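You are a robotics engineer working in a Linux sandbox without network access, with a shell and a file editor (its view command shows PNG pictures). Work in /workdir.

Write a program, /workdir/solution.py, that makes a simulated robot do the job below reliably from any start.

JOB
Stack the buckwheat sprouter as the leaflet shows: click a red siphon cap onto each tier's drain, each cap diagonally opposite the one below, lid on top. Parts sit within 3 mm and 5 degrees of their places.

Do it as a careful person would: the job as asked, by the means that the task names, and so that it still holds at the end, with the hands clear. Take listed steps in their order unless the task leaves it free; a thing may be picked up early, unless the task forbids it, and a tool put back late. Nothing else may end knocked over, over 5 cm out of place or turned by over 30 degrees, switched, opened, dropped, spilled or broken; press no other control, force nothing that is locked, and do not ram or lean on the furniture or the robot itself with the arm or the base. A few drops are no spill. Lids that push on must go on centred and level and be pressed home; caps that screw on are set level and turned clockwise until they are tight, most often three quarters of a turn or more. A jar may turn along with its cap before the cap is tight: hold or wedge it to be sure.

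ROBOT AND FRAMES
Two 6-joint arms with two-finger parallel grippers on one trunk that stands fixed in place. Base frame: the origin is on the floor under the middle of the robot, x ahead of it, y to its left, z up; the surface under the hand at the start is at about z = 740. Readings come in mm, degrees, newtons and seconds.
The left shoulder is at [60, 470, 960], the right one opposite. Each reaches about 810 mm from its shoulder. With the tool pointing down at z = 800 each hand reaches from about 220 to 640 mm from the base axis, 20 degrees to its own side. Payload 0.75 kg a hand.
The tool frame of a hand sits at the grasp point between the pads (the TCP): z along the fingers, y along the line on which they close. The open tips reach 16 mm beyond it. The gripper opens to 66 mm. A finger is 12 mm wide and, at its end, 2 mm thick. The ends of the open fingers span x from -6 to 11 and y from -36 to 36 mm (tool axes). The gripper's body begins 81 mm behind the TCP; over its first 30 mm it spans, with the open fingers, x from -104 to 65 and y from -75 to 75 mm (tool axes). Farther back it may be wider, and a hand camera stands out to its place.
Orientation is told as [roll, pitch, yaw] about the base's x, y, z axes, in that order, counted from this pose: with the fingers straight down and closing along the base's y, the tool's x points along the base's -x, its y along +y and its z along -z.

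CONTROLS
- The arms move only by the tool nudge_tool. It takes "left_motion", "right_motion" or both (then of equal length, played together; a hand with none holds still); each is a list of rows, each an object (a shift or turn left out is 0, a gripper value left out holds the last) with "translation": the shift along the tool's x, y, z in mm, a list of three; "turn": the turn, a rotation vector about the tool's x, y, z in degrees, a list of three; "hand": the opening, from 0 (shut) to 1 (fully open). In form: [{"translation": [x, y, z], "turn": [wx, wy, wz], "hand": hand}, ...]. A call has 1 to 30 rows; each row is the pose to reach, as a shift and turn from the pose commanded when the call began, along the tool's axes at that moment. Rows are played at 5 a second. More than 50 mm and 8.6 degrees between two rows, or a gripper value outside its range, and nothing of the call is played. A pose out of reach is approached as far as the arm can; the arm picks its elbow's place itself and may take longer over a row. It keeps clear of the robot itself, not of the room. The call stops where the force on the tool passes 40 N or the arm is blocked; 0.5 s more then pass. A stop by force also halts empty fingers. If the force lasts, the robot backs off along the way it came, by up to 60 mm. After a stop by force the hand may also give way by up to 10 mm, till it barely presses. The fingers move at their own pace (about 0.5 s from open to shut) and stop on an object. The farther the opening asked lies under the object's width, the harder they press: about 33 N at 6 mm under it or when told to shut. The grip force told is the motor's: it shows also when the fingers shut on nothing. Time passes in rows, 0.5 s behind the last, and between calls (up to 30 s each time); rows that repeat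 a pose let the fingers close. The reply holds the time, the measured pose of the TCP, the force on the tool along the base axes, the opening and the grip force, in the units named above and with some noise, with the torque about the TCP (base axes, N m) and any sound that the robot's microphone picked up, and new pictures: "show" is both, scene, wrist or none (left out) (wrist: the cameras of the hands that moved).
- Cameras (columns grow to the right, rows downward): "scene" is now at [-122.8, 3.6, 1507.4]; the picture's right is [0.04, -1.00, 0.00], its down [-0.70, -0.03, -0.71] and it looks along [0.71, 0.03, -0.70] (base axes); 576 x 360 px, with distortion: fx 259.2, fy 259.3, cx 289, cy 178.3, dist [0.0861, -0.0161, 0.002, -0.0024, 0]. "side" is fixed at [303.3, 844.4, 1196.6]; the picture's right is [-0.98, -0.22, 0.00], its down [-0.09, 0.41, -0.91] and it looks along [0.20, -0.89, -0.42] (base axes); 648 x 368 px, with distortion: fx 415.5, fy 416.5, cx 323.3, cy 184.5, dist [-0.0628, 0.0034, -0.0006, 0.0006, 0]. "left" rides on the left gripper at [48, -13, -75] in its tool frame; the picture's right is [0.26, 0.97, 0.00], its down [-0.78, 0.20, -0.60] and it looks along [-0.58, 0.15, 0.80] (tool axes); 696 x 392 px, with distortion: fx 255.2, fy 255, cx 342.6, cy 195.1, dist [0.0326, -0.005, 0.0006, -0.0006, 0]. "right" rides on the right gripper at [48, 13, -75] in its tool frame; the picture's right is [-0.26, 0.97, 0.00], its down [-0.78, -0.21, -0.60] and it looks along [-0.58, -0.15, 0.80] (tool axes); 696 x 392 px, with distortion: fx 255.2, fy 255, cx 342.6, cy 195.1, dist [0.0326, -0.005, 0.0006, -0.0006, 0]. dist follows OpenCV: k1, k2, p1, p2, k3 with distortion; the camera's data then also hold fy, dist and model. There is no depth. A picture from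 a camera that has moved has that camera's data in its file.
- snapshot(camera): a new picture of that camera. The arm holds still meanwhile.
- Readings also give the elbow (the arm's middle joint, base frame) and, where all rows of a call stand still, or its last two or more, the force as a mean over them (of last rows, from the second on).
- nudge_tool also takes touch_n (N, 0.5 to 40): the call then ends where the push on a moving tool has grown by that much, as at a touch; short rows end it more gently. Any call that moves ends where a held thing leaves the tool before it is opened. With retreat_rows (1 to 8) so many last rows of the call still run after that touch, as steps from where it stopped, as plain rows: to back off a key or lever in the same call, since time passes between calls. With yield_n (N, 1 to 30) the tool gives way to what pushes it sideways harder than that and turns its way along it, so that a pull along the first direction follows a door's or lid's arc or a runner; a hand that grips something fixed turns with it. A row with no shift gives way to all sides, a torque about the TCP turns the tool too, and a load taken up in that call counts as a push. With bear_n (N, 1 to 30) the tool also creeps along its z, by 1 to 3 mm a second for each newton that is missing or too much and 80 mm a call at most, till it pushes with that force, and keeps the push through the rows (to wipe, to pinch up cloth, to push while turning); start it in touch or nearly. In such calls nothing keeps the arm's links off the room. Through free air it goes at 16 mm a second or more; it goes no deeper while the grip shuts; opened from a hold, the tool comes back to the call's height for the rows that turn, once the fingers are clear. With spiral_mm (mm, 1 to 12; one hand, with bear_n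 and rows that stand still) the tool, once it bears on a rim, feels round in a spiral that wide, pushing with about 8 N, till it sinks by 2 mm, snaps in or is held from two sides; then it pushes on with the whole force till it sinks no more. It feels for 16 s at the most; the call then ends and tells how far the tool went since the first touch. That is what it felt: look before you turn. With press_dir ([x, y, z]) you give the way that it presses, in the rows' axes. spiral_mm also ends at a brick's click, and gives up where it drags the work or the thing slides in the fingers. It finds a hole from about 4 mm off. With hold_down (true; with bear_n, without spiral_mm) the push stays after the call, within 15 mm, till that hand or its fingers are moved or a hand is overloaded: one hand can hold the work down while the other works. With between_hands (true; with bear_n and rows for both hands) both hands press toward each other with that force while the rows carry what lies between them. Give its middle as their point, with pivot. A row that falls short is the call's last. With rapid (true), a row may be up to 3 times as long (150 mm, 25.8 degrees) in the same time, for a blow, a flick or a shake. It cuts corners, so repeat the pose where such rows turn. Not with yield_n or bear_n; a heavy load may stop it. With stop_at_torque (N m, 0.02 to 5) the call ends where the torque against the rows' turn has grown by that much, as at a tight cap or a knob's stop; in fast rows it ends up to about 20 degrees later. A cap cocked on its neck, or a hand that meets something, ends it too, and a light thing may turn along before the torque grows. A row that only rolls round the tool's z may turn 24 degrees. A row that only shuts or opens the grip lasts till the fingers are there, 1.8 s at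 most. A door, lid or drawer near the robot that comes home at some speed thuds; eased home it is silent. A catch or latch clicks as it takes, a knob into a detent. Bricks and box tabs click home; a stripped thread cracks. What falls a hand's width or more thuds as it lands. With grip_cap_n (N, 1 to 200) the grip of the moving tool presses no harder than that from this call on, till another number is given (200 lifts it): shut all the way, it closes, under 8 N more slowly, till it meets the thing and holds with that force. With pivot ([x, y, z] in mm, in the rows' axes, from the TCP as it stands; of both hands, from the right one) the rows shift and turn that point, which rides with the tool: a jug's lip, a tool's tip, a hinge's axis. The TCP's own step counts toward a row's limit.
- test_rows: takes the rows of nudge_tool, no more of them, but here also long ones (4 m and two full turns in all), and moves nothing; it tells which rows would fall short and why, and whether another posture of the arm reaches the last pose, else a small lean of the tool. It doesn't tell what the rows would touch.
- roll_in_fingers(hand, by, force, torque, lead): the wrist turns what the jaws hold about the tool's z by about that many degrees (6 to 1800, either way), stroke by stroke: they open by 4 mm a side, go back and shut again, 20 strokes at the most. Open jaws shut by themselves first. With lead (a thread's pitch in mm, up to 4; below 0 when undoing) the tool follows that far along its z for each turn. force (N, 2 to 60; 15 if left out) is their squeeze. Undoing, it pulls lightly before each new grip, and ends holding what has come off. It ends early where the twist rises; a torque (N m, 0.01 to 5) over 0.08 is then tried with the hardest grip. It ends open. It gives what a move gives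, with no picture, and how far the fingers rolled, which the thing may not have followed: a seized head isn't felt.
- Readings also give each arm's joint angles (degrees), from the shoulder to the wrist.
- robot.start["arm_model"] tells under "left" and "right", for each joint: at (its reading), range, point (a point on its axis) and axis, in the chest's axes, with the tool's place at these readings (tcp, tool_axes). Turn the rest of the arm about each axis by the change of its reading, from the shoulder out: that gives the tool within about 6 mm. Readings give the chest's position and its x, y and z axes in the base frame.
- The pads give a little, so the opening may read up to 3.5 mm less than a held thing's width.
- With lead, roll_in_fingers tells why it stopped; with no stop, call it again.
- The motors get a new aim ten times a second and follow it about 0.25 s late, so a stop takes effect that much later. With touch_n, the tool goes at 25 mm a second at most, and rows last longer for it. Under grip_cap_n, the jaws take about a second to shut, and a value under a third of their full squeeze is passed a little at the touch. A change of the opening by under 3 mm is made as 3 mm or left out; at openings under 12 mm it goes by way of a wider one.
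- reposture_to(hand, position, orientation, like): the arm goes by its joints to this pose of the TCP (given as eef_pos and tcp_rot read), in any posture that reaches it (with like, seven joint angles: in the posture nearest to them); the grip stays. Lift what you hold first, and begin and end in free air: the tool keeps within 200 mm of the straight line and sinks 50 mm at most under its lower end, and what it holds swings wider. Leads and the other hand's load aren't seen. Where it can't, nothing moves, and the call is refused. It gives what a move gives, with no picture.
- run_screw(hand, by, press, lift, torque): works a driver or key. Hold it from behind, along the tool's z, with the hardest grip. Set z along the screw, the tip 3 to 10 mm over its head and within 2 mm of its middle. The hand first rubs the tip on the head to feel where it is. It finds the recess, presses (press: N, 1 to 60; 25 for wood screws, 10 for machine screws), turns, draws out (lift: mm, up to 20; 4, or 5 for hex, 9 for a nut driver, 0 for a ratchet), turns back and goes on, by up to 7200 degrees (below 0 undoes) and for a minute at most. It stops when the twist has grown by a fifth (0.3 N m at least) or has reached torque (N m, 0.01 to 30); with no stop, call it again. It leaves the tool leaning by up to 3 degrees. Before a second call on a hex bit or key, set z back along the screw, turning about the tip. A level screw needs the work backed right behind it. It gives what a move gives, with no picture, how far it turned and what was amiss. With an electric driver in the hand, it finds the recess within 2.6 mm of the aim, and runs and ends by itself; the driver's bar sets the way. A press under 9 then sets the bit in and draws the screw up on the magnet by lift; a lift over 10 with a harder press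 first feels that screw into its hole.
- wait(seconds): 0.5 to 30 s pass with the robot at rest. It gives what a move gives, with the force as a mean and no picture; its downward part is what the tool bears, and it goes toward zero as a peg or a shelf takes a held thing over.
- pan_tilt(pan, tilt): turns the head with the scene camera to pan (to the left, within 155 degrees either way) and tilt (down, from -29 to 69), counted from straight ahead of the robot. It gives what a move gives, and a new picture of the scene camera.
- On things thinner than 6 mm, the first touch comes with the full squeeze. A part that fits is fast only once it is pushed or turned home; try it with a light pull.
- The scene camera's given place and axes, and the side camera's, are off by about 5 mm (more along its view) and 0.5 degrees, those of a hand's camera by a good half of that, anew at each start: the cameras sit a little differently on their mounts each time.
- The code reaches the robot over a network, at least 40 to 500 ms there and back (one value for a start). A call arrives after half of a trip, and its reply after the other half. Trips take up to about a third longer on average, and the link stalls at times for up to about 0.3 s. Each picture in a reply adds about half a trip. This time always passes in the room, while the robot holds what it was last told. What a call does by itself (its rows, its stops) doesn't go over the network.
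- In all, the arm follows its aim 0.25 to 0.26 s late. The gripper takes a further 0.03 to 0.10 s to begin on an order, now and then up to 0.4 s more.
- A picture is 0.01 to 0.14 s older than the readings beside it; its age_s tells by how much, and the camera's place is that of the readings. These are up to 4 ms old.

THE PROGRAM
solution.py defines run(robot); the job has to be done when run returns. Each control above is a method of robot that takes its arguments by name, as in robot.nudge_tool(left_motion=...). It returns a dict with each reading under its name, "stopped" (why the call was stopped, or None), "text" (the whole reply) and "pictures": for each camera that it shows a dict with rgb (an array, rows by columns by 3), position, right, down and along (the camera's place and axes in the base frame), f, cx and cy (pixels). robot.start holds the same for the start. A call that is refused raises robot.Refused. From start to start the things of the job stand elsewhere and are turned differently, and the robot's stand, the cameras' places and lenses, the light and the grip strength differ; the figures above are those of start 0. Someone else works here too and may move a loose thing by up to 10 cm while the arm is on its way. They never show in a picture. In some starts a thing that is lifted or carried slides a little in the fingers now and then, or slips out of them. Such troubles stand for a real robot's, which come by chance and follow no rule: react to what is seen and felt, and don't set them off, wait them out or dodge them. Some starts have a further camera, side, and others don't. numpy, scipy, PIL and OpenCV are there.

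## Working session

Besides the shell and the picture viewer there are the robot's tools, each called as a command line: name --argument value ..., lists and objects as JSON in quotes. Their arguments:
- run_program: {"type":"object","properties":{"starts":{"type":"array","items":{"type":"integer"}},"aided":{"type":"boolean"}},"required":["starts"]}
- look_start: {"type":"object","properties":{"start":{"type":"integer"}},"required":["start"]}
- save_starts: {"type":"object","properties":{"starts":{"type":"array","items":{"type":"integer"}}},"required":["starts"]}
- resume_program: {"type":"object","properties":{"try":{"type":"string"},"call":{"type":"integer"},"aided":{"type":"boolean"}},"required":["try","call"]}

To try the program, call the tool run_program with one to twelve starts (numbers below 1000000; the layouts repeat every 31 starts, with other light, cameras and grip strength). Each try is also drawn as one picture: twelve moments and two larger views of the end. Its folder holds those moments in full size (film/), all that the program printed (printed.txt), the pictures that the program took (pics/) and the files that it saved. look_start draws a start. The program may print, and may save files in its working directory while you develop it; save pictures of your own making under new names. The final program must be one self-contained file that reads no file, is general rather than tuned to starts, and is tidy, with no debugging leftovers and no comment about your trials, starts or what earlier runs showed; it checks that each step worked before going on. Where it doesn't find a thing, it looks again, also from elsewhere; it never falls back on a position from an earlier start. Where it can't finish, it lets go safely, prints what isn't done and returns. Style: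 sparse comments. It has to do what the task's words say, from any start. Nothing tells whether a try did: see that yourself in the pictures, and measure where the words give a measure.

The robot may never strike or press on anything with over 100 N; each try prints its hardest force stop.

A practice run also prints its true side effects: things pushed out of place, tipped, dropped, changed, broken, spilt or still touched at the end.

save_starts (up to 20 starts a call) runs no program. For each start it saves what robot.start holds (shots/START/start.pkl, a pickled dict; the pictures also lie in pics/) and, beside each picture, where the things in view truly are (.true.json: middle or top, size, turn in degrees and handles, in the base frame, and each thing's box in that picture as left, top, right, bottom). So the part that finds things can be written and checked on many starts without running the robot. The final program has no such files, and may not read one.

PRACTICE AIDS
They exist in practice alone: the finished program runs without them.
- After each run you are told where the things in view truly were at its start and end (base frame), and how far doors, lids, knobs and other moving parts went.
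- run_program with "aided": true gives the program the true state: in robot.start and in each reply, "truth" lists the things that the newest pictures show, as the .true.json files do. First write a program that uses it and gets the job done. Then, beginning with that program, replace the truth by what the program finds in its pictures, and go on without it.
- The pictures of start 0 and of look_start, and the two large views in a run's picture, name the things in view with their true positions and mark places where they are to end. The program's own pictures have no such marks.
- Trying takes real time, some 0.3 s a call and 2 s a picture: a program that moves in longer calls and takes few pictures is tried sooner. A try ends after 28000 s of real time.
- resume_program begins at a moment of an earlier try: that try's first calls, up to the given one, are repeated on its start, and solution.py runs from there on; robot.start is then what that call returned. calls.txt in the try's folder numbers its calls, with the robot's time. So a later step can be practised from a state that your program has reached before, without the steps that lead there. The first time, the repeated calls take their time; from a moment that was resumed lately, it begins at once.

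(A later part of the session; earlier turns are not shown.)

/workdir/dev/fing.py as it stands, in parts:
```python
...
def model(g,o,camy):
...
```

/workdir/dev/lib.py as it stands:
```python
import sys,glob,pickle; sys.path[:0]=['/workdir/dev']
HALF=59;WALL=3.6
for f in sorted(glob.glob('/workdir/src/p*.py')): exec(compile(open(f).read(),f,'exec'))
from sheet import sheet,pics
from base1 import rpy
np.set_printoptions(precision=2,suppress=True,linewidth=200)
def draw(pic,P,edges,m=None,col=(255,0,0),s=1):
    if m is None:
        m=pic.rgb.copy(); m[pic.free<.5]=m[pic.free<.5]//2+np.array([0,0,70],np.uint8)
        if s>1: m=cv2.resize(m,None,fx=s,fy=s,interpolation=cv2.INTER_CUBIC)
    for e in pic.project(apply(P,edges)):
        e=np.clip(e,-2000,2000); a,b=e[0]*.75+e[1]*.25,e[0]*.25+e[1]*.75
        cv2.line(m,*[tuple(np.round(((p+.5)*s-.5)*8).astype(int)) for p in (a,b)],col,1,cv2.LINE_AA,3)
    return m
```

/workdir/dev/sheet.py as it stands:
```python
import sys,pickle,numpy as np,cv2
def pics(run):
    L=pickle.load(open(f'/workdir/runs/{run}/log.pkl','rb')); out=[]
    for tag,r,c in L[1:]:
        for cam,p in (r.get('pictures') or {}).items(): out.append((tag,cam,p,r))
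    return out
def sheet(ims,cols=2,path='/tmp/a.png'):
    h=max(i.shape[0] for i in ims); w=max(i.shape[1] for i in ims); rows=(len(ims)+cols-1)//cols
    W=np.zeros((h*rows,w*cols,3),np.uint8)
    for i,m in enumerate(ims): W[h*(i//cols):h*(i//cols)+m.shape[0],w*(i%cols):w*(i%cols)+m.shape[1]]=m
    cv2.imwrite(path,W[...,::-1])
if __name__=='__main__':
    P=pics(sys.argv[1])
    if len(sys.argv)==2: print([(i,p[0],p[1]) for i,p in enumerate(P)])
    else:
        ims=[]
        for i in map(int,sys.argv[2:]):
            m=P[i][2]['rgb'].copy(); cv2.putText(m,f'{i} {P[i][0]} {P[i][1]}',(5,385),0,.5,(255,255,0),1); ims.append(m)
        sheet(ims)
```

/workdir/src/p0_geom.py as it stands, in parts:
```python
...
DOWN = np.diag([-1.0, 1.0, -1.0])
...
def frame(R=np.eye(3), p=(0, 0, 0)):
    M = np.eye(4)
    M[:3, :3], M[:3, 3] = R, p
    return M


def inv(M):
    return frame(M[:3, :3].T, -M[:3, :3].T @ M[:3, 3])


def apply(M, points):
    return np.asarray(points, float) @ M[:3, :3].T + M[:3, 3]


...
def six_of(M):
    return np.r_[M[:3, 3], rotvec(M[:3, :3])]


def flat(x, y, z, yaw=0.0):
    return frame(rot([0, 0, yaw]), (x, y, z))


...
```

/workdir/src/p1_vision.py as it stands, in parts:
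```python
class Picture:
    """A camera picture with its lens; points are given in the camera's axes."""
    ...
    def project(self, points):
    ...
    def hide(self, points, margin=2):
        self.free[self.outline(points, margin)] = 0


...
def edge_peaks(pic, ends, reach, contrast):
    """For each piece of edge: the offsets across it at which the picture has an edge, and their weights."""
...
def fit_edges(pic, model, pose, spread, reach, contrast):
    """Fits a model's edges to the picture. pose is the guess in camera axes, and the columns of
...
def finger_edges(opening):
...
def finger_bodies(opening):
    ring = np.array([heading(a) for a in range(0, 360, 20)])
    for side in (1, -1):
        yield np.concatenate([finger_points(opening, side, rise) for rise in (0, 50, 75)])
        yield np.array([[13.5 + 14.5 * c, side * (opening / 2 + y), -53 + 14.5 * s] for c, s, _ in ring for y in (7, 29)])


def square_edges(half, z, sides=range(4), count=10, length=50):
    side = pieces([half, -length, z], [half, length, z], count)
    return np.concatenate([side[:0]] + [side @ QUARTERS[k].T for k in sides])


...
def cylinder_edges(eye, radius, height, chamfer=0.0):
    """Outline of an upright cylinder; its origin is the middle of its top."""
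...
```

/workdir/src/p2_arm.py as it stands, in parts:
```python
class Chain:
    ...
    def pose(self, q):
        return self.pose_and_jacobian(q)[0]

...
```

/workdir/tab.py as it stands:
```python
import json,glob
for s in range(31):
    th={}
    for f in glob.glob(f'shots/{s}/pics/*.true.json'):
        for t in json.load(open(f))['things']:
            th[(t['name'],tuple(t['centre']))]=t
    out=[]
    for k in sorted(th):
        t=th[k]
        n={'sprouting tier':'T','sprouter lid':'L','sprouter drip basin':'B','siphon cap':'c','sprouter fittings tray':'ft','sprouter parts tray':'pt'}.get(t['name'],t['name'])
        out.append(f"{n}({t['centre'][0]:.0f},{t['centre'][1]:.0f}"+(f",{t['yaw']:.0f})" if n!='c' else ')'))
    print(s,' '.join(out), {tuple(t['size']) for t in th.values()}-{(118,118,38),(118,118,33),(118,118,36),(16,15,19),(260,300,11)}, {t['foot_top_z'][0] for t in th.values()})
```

View /workdir/start0/pics/000_scene.png

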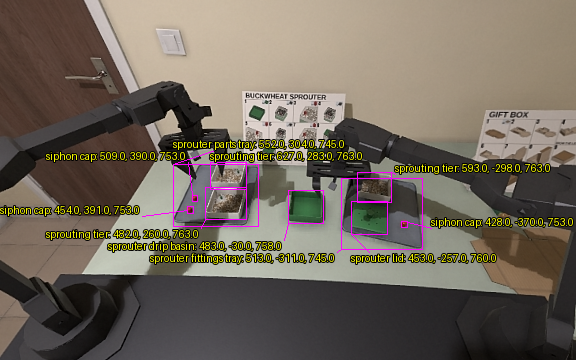

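View /workdir/start0/pics/000_side.png

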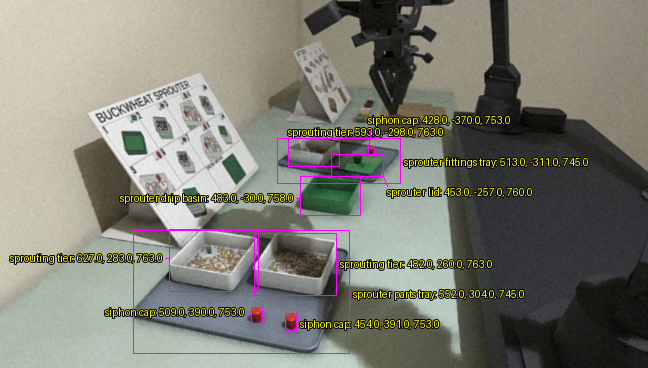

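```bash
cd /workdir; cat shots/0/pics/*scene*.true.json | python3 -c "
import json,sys
for t in json.load(sys.stdin): print(t)"; python3 tab.py; ls runs/008_start0 runs/006_start0; cat runs/006_start0/printed.txt | head -30
```

```text
time_s
things
0 c(428,-370) c(454,391) c(509,390) B(483,-30,-3) ft(513,-311,-102) L(453,-257,-102) pt(552,304,-91) T(482,260,-1) T(593,-298,168) T(627,283,-91) set() {744.0, 740.0}
1 c(451,363) c(469,-360) c(505,357) B(528,-13,-135) ft(539,-286,-90) L(469,-245,-90) pt(541,267,-96) T(466,230,-6) T(613,239,-96) T(614,-256,180) set() {744.0, 740.0}
2 c(451,-399) c(457,348) c(512,348) B(510,-77,-28) ft(529,-332,-96) L(464,-285,-96) pt(556,262,-91) T(485,218,-1) T(607,-311,174) T(631,241,-91) set() {744.0, 740.0}
3 c(445,-490) c(454,321) c(509,315) B(486,-64,49) ft(513,-413,-88) L(441,-375,-88) pt(545,226,-96) T(470,188,-6) T(587,-380,-178) T(617,198,-96) set() {744.0, 740.0}
4 c(455,320) c(481,-431) c(510,320) B(514,-48,5) L(450,-320,-75) pt(555,235,-90) T(485,190,0) T(593,-291,-165) T(630,215,-90) set() {744.0, 740.0}
5 c(451,-464) c(452,313) c(507,315) B(594,-41,-133) ft(520,-388,-89) L(449,-349,-89) pt(554,231,-88) T(486,184,2) T(594,-356,-179) T(630,213,-88) set() {744.0, 740.0}
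6 c(449,-459) c(450,320) c(505,322) B(536,-102,-148) ft(524,-388,-93) L(456,-344,-93) pt(553,238,-88) T(484,191,2) T(600,-363,177) T(628,221,-88) set() {744.0, 740.0}
7 c(436,-484) c(455,339) c(510,337) B(521,-75,84) ft(512,-415,-95) L(446,-369,-95) pt(552,251,-92) T(480,208,-2) T(589,-391,175) T(626,228,-92) set() {744.0, 740.0}
8 c(441,-417) c(454,368) c(509,364) B(587,-27,-27) ft(505,-337,-86) L(432,-303,-86) pt(548,276,-94) T(475,236,-4) T(578,-301,-176) T(621,251,-94) set() {744.0, 740.0}
9 c(440,-439) c(453,332) c(508,331) B(556,-10,87) L(446,-325,-93) pt(552,246,-90) T(482,201,0) T(590,-342,177) T(627,225,-90) set() {744.0, 740.0}
10 c(452,335) c(458,-444) c(507,330) B(493,-71,-29) ft(523,-365,-87) L(451,-330,-87) pt(546,242,-94) T(472,203,-4) T(596,-331,-177) T(619,217,-94) set() {744.0, 740.0}
11 c(455,420) c(462,-362) c(510,420) B(534,49,125) ft(512,-273,-76) L(435,-251,-76) pt(555,335,-90) T(485,290,0) T(578,-226,-166) T(630,315,-90) set() {744.0, 740.0}
12 c(453,365) c(470,-443) c(508,357) B(538,-77,72) ft(533,-362,-85) L(460,-328,-85) pt(541,267,-98) T(466,232,-8) T(605,-326,-175) T(613,237,-98) set() {744.0, 740.0}
13 c(455,420) c(466,-369) c(510,420) B(531,-3,-132) L(468,-254,-91) pt(555,335,-90) T(485,290,0) T(613,-266,179) T(630,315,-90) set() {744.0, 740.0}
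14 c(455,370) c(471,-402) c(510,370) B(483,41,51) ft(542,-328,-91) L(473,-287,-91) pt(555,285,-90) T(485,240,0) T(618,-300,179) T(630,265,-90) set() {744.0, 740.0}
15 c(454,304) c(467,-487) c(509,297) B(546,-47,110) ft(519,-399,-77) L(442,-375,-77) pt(542,206,-98) T(467,171,-8) T(586,-353,-167) T(614,176,-98) set() {744.0, 740.0}
16 c(431,-405) c(451,357) c(506,358) B(502,-68,69) ft(515,-345,-101) L(454,-292,-101) pt(554,275,-88) T(485,228,2) T(594,-331,169) T(629,257,-88) set() {744.0, 740.0}
17 c(454,335) c(456,-403) c(509,335) B(579,-49,44) ft(526,-328,-90) L(456,-288,-90) pt(554,249,-90) T(484,205,0) T(601,-298,180) T(629,229,-90) set() {744.0, 740.0}
18 c(444,-293) c(455,420) c(510,420) B(594,83,-10) ft(524,-229,-98) L(460,-179,-98) pt(555,335,-90) T(485,290,0) T(602,-210,172) T(630,315,-90) set() {744.0, 740.0}
19 c(432,-328) c(455,470) c(510,470) B(591,63,136) ft(518,-272,-104) L(460,-216,-104) pt(555,385,-90) T(485,340,0) T(598,-260,166) T(630,365,-90) set() {744.0, 740.0}
20 c(451,338) c(468,-443) c(506,337) B(512,-15,61) ft(532,-363,-86) L(460,-328,-86) pt(549,251,-91) T(479,208,-1) T(605,-328,-176) T(624,230,-91) set() {744.0, 740.0}
21 c(444,-337) c(457,433) c(507,410) B(542,14,178) ft(508,-257,-86) L(435,-223,-86) pt(513,314,-115) T(430,302,-25) T(573,265,-115) T(580,-221,-176) set() {744.0, 740.0}
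22 c(424,-390) c(451,309) c(506,310) B(591,-84,168) ft(508,-332,-102) L(448,-278,-102) pt(552,226,-89) T(483,180,1) T(588,-319,168) T(628,207,-89) set() {744.0, 740.0}
23 c(455,429) c(483,-335) c(509,424) B(593,52,152) ft(551,-259,-89) L(481,-220,-89) pt(546,335,-96) T(472,297,-6) T(618,307,-96) T(626,-227,-179) set() {744.0, 740.0}
24 c(453,416) c(483,-403) c(508,415) B(546,-21,-111) ft(547,-323,-86) L(475,-288,-86) pt(551,329,-92) T(480,286,-2) T(620,-288,-176) T(625,306,-92) set() {744.0, 740.0}
25 c(442,-486) c(453,324) c(508,320) B(582,-146,-49) L(458,-372,-98) pt(546,232,-95) T(473,192,-5) T(600,-402,172) T(619,206,-95) set() {744.0, 740.0}
26 c(422,-422) c(455,320) c(510,320) B(564,-53,169) ft(510,-370,-107) L(454,-312,-107) T(485,190,0) T(591,-363,163) T(630,215,-90) set() {744.0, 740.0}
27 c(452,329) c(472,-453) c(507,324) B(586,-52,-133) ft(537,-374,-87) L(465,-338,-87) pt(545,236,-95) T(471,197,-5) T(610,-339,-177) T(618,210,-95) set() {744.0, 740.0}
28 c(455,320) c(460,-451) c(510,320) B(547,-31,2) ft(517,-367,-81) L(442,-338,-81) T(485,190,0) T(587,-325,-171) T(630,215,-90) set() {744.0, 740.0}
29 c(454,408) c(466,-328) c(509,409) B(565,2,11) ft(543,-260,-95) L(477,-214,-95) pt(555,325,-89) T(486,279,1) T(621,-238,175) T(631,306,-89) set() {744.0, 740.0}
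30 c(448,-492) c(453,347) c(508,348) B(563,-125,-5) ft(507,-409,-82) L(432,-378,-82) T(485,218,0) T(577,-369,-172) T(629,244,-90) set() {744.0, 740.0}
runs/006_start0:
calls.txt
film
film.png
log.pkl
pics
printed.txt
solution.py

runs/008_start0:
calls.txt
film
film.png
log.pkl
pics
printed.txt
solution.py
grip t 34.0 [482.1, 201.9, 776.1] [0.4, 0.2, 0.2] F [5.0, -3.2, 1.7] o 3.0 32.0 None
up t 40.5 [397.8, 56.7, 948.4] [0.7, 0.8, 0.3] F [2.2, -2.5, -1.3] o 2.2 32.8 None
grip t 75.9 [451.6, -257.3, 772.8] [-0.2, 0.2, -12.1] F [-3.0, -1.5, -0.8] o 21.6 33.8 None
grip t 110.2 [428.0, -370.1, 765.3] [0.3, -0.1, 0.4] F [0.0, -0.4, -0.6] o 14.7 33.0 None
```

```bash
cd /workdir; for r in 004_start0 005_start0 006_start0 008_start0; do echo $r; python3 dev/sheet.py $r; done; ls runs/004_start0/pics runs/002_start1/*; python3 -c "
import json
d=json.load(open('/workdir/shots/0/pics/'+[f for f in __import__('os').listdir('/workdir/shots/0/pics') if 'scene' in f and 'true' in f][0]))
for t in d['things']: print(t)"
```

```text
004_start0
005_start0
[]
006_start0
[(0, 'leaf', 'left'), (1, 'leaf', 'left'), (2, 'tier', 'left'), (3, 'leaf', 'right'), (4, 'basin', 'right'), (5, 'lid', 'right'), (6, 'pre', 'left'), (7, 'at', 'left'), (8, 'gr', 'left'), (9, 'up', 'left'), (10, 'up', 'left'), (11, 'side', 'right'), (12, 'side', 'right'), (13, 'side', 'right'), (14, 'snap', 'side'), (15, 'pre', 'right'), (16, 'at', 'right'), (17, 'gr', 'right'), (18, 'up', 'right'), (19, 'side', 'left'), (20, 'side', 'left'), (21, 'pre', 'right'), (22, 'at', 'right'), (23, 'gr', 'right'), (24, 'up', 'right'), (25, 'side', 'left'), (26, 'side', 'left')]
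008_start0
[(0, 'scene', 'scene'), (1, 'f66', 'left'), (2, 'tier0', 'left'), (3, 'tier0', 'left'), (4, 'tier0', 'left'), (5, 'tier0', 'left'), (6, 'tier0', 'left'), (7, 'tier0', 'left'), (8, 'tier1', 'left'), (9, 'tier1', 'left'), (10, 'tier1', 'left'), (11, 'cap', 'left'), (12, 'basin', 'left')]
runs/002_start1/pics:
000_left.json
000_left.png
000_right.json
000_right.png
000_scene.json
000_scene.png
000_side.json
000_side.png

runs/004_start0/pics:
000_left.json
000_left.png
000_right.json
000_right.png
000_scene.json
000_scene.png
000_side.json
000_side.png
002_right.json
002_right.png
005_left.json
005_left.png
007_left.json
007_left.png
009_left.json
009_left.png
011_left.json
011_left.png
014_left.json
014_left.png
016_left.json
016_left.png
018_left.json
018_left.png
021_left.json
021_left.png
075_left.json
075_left.png
077_scene.json
077_scene.png
{'name': 'sprouting tier', 'centre': [482.0, 260.0, 763.0], 'size': [118.0, 118.0, 38.0], 'yaw': -1.0, 'tilt': 0, 'foot_top_z': [744.0, 782.0], 'box': [205, 187, 246, 219]}
{'name': 'sprouting tier', 'centre': [627.0, 283.0, 763.0], 'size': [118.0, 118.0, 38.0], 'yaw': -91.0, 'tilt': 0, 'foot_top_z': [744.0, 782.0], 'box': [210, 162, 246, 189]}
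{'name': 'sprouting tier', 'centre': [593.0, -298.0, 763.0], 'size': [118.0, 118.0, 38.0], 'yaw': 168.0, 'tilt': 0, 'foot_top_z': [744.0, 782.0], 'box': [357, 172, 391, 202]}
{'name': 'sprouter lid', 'centre': [453.0, -257.0, 760.0], 'size': [118.0, 118.0, 33.0], 'yaw': -102.0, 'tilt': 0, 'foot_top_z': [744.0, 777.0], 'box': [351, 201, 387, 234]}
{'name': 'sprouter drip basin', 'centre': [483.0, -30.0, 758.0], 'size': [118.0, 118.0, 36.0], 'yaw': -3.0, 'tilt': 0, 'foot_top_z': [740.0, 776.0], 'box': [288, 190, 323, 223]}
{'name': 'siphon cap', 'centre': [454.0, 391.0, 753.0], 'size': [16.0, 15.0, 19.0], 'yaw': -91.0, 'tilt': 0, 'foot_top_z': [744.0, 763.0], 'box': [187, 206, 193, 213]}
{'name': 'siphon cap', 'centre': [509.0, 390.0, 753.0], 'size': [16.0, 15.0, 19.0], 'yaw': -91.0, 'tilt': 0, 'foot_top_z': [744.0, 763.0], 'box': [192, 195, 197, 201]}
{'name': 'siphon cap', 'centre': [428.0, -370.0, 753.0], 'size': [16.0, 15.0, 19.0], 'yaw': -102.0, 'tilt': 0, 'foot_top_z': [744.0, 763.0], 'box': [401, 221, 407, 227]}
{'name': 'sprouter fittings tray', 'centre': [513.0, -311.0, 745.0], 'size': [260.0, 300.0, 11.0], 'yaw': -102.0, 'tilt': 0, 'foot_top_z': [740.0, 751.0], 'box': [341, 178, 422, 249]}
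{'name': 'sprouter parts tray', 'centre': [552.0, 304.0, 745.0], 'size': [260.0, 300.0, 11.0], 'yaw': -91.0, 'tilt': 0, 'foot_top_z': [740.0, 751.0], 'box': [173, 164, 258, 226]}Traceback (most recent call last):
  File "/workdir/dev/sheet.py", line 13, in <module>
    P=pics(sys.argv[1])
  File "/workdir/dev/sheet.py", line 4, in pics
    for tag,r,c in L[1:]:
        ^^^^^^^
ValueError: not enough values to unpack (expected 3, got 2)
```

```bash
cd /workdir; python3 dev/sheet.py 006_start0 0 1 2 3 4 5
```

```text
(no output)
```

View /tmp/a.png

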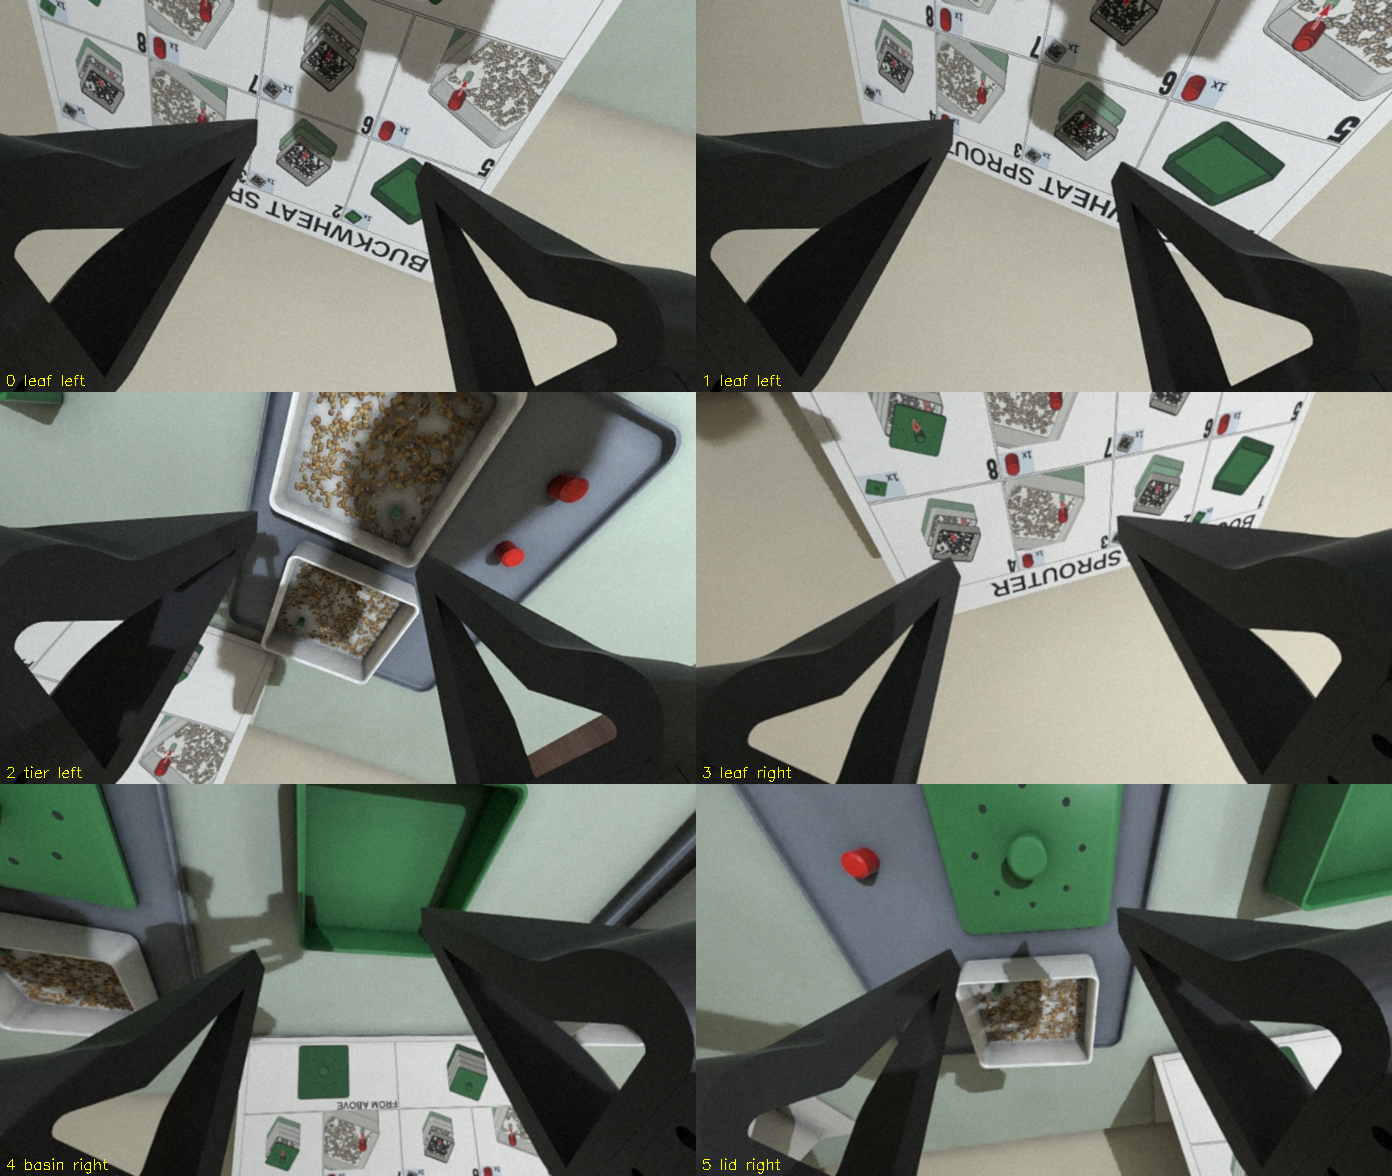

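```bash
cd /workdir; python3 dev/sheet.py 006_start0 15 18 19 20 21 24 9 12
```

```text
(no output)
```

View /tmp/a.png

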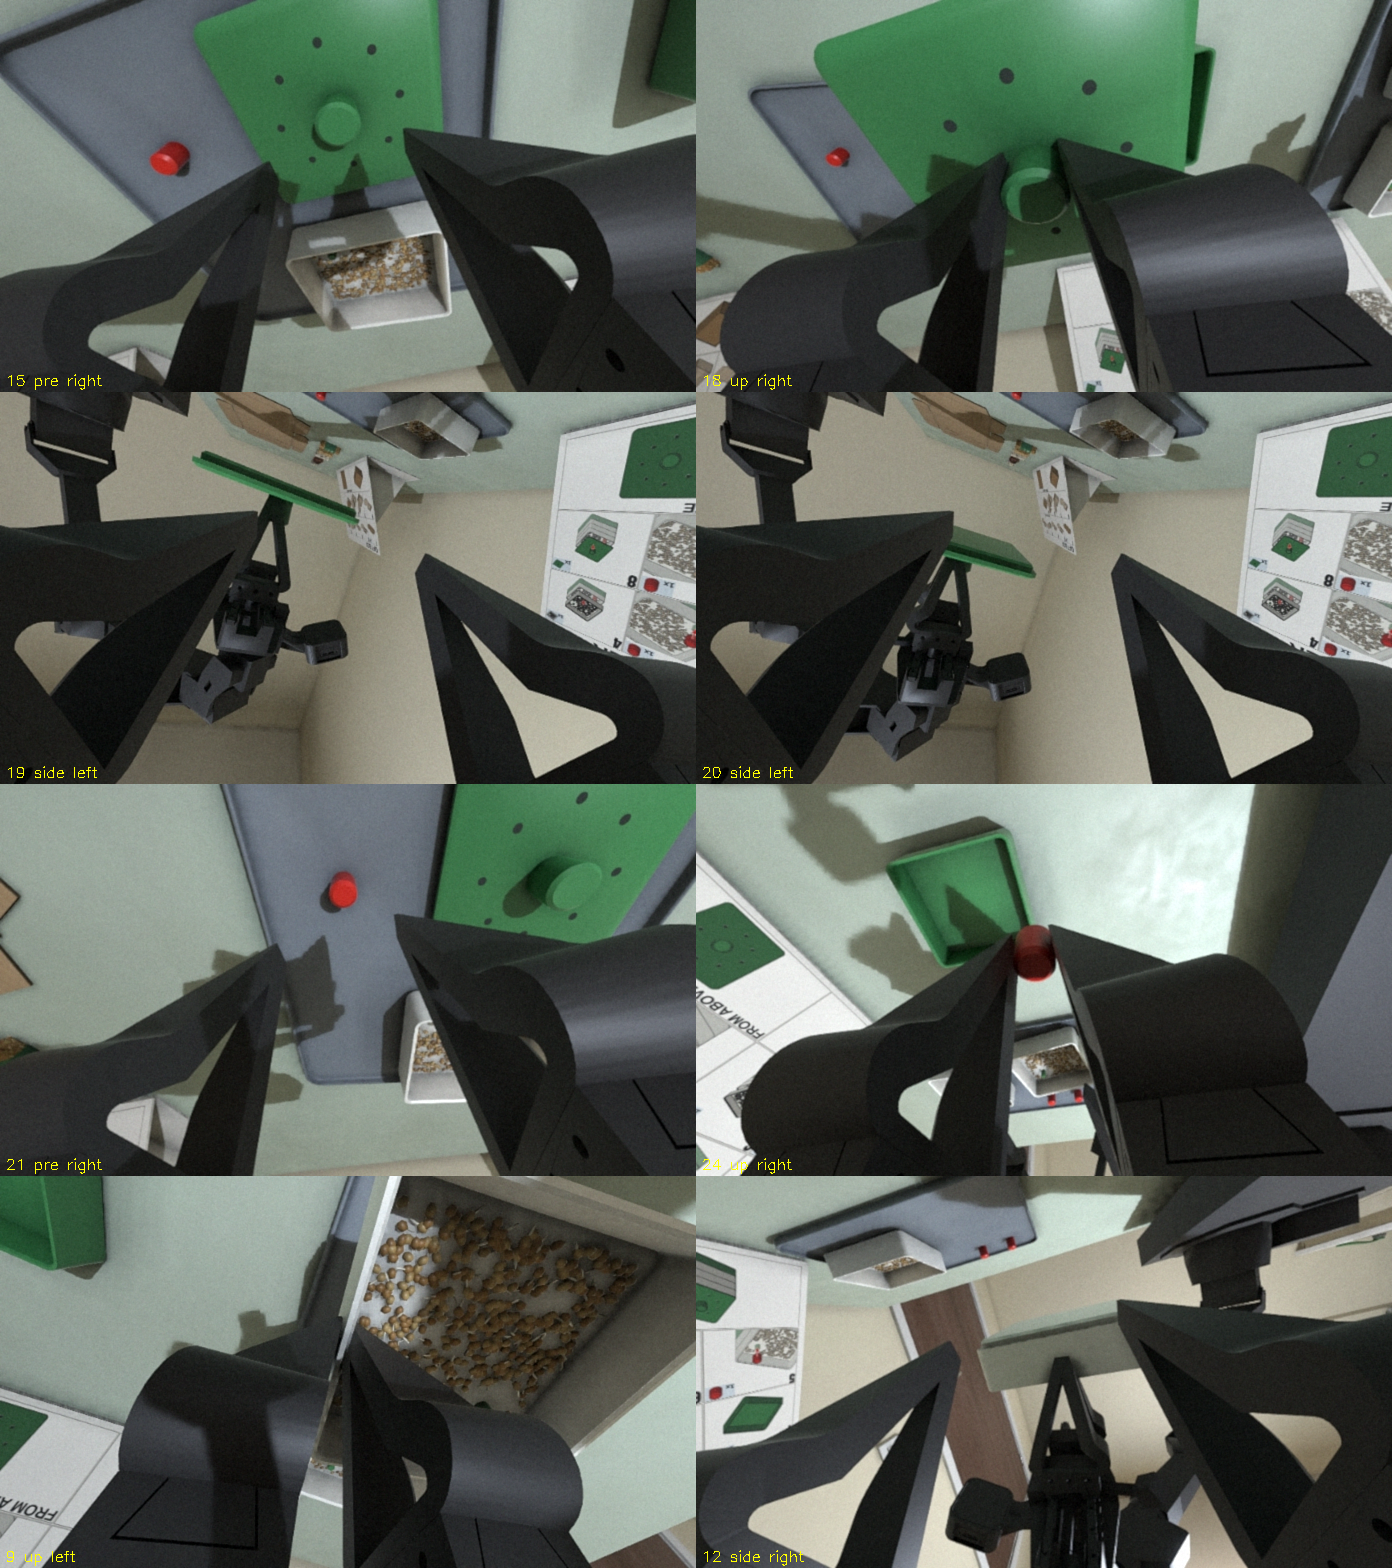

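```bash
cd /workdir/dev
cat > dims.py <<'E'
from lib import *
def solve(V,model,g,contrast,reaches,damp=.1):
    g=np.array(g,float)
    for reach in reaches:
        A=0;b=0;R=[]
        for pic,P in V:
            eye=inv(P)[:3,3]; f=lambda g:pic.project(apply(P,model(g,eye))); e=f(g)
            if not len(e): continue
            n,where,w,free=edge_peaks(pic,e,reach,contrast); near=w*np.exp(-.5*(where/(reach/2))**2); j=near.argmax(1); I=np.arange(len(e))
            J=np.array([((f(u)-e).mean(1)*n).sum(1)/1e-3 for u in g+1e-3*np.eye(len(g))]).T; ww=near[I,j]
            A=A+J.T@(J*ww[:,None]); b=b+J.T@(ww*where[I,j]); R+=list(ww)
        g+=np.linalg.solve(A+damp*np.eye(len(g)),b)
    print(g,np.mean(R).round(2),np.sqrt(np.diag(np.linalg.inv(A+1e-6*np.eye(len(g)))))*.4); return g
E
cat > an8.py <<'E'
from dims import *
P=pics('006_start0'); ims=[]
r=P[15][3]; print({k:v for k,v in r.items() if k.startswith('right')}); print({k:v for k,v in P[15][2].items() if k!='rgb'}); print(r['text']); print(r.keys())
V=[];C=[]
for i in (5,15,16,18,21,22,24):
    tag,cam,p,r=P[i]; pic=Picture(p)
    T=frame(Rotation.from_euler('xyz',r['right_tcp_rot'],degrees=True).as_matrix()@DOWN,r['right_eef_pos']); M=inv(T)@pic.pose
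    if i==5:
        f=fit_edges(pic,lambda e:finger_edges(r['right_opening']),inv(M),np.diag([2.5,2.5,3,.3,.3,.3]),25,dark_inside); Mi=f.pose; print('mount',six_of(M@f.pose),f.support)
    for b in finger_bodies(r['right_opening']): pic.hide(apply(Mi,b),1)
    if i<22:
        f=fit_edges(pic,lambda e:square_edges(59,0),Mi@inv(T if i!=18 else Tg)@flat(453,-257,753,-102),np.diag([6,6,6,3,3,3]),40,green_inside); Tg=T
        print(i,f.support,f.seen,six_of(T@inv(Mi)@f.pose)); V.append((pic,f.pose))
    if i in(5,15,21): C.append((pic,f.pose@inv(flat(453,-257,753,-102))))
    if i==24: H=[(pic,Mi@frame(DOWN))]
md=lambda g,e:cylinder_edges(e-g[:3],g[3],g[4],1.5)+g[:3]
top=lambda g,e:cylinder_edges(e,g[1],g[0],1.5)+[0,0,g[0]]
g=solve(V[:5],top,[24,11],lambda s:np.abs(s.mean(-1)),[4,4,3,3,2,2])
for pic,Q in V[1:4]:
    m=draw(pic,Q,np.concatenate([square_edges(59,0),top(g,inv(Q)[:3,3])])); ims.append(m)
hm=lambda g,e:md(np.r_[g[:2],g[2],7.5,g[3]],e)
g=solve(H,hm,[0,0,-3,19],red_inside,[14,14,10,8,6,4,4,3,3,2,2])
pic,Q=H[0]; ims.append(draw(pic,Q,hm(g,inv(Q)[:3,3]),s=4)[470:862,1000:1696])
sheet(ims)
E
python3 an8.py
```

```text
{'right_eef_pos': [453.5, -258.4, 830.0], 'right_tcp_rot': [-0.1, 0.1, -12.1], 'right_ft_force': [-1.7, -1.4, -2.1], 'right_torque': [0.1, -0.21, 0.03], 'right_opening': 52.9, 'right_gripper_force': 0.1, 'right_joint angles': [28.2, 28.7, 0.0, 94.6, 0.0, 56.9, 40.3], 'right_elbow': [233.2, -377.0, 1194.0], "right joints allow a turn about the tool's z of": [130.0, -210.0], 'right_mean force': [3.13, 1.92, -0.01]}
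{'position': array([ 409., -236.,  904.]), 'right': array([ 0.45,  0.89, -0.  ]), 'down': array([ 0.72, -0.36,  0.6 ]), 'along': array([ 0.53, -0.27, -0.8 ]), 'f': 255.2, 'cx': 342.6, 'cy': 195.1, 'fy': 255.0, 'dist': array([ 0.03, -0.01,  0.  , -0.  ,  0.  ]), 'model': 'radial', 'age_s': 0.099}
taken
dict_keys(['stopped', 'text', 't', 'left_eef_pos', 'left_tcp_rot', 'left_ft_force', 'left_torque', 'left_opening', 'left_gripper_force', 'left_joint angles', 'left_elbow', 'right_eef_pos', 'right_tcp_rot', 'right_ft_force', 'right_torque', 'right_opening', 'right_gripper_force', 'right_joint angles', 'right_elbow', 'chest position', 'chest axes', 'head pan, tilt', 'truth', 'pictures', 'arm_model', "left joints allow a turn about the tool's z of", 'taken', "right joints allow a turn about the tool's z of", 'left_mean force', 'right_mean force'])
mount [-0.78 -1.98  0.47  0.07  0.    0.04] 0.874410744468543
5 0.8424279443994236 0.65 [ 450.44 -259.03  753.72   -0.97    0.66 -100.59]
15 0.8337934194199136 0.55 [ 451.6  -258.99  753.17   -0.97    0.81 -100.69]
16 0.7922254045003242 0.5 [ 452.93 -259.13  753.35   -0.9     0.86 -100.77]
18 0.6708554051909619 0.425 [ 404.59 -120.49  931.71   -0.35   -0.23  -89.51]
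21 0.840753010160851 0.275 [ 452.87 -257.63  753.48    0.08    0.64 -101.81]
[24.43 11.15] 0.28 [0.12 0.05]
[  6.53  -3.32 -10.69  26.66] 0.31 [1.1  0.34 1.53 1.15]
```

View /tmp/a.png

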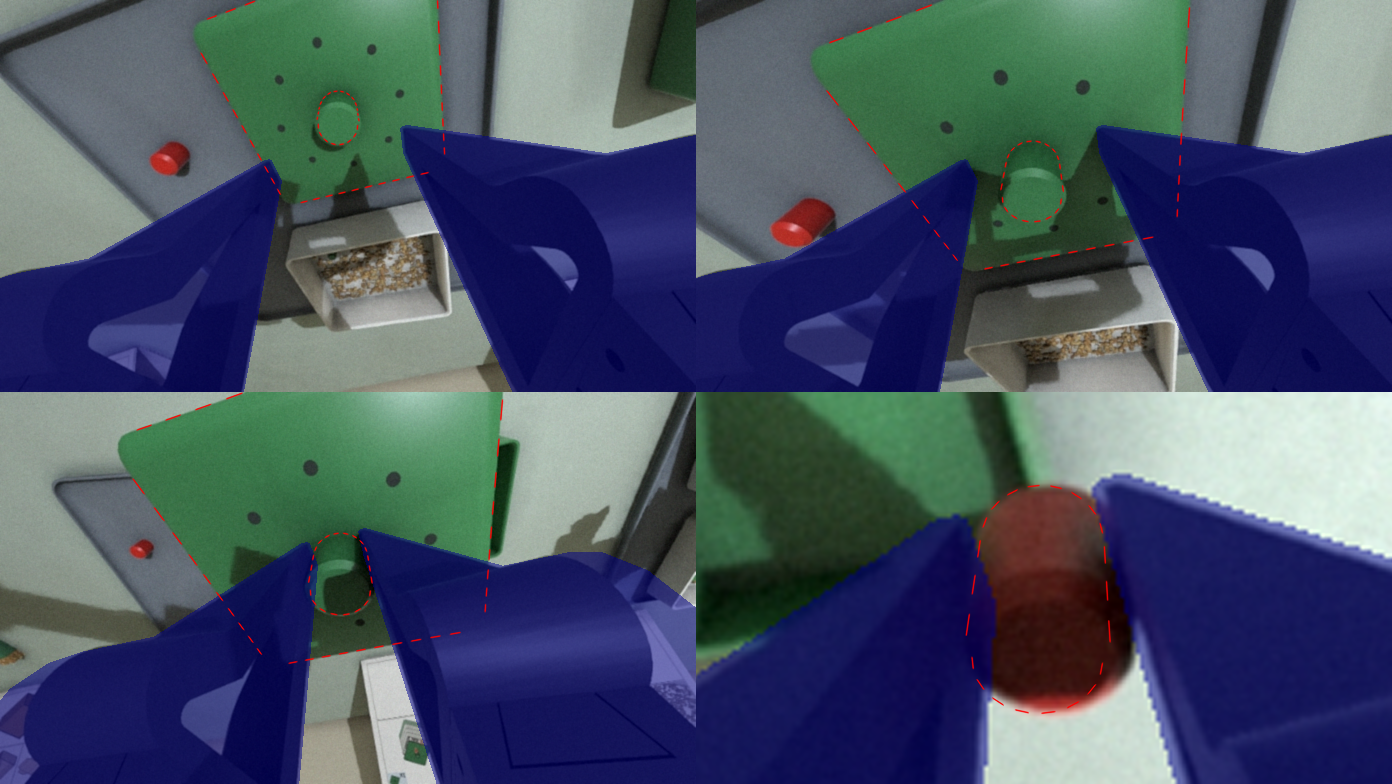

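```bash
cd /workdir
cat > solution.py <<'E'
import pickle
def run(robot):
    for h,sg in (('left',1),('right',-1)): robot.reposture_to(hand=h,position=[270,sg*520,990],orientation=[0,0,0])
    r=robot.pan_tilt(pan=0,tilt=50)
    pickle.dump((r['pictures']['scene'],r['truth'],r['text']),open('scene.pkl','wb'))
E
```

```text
(no output)
```

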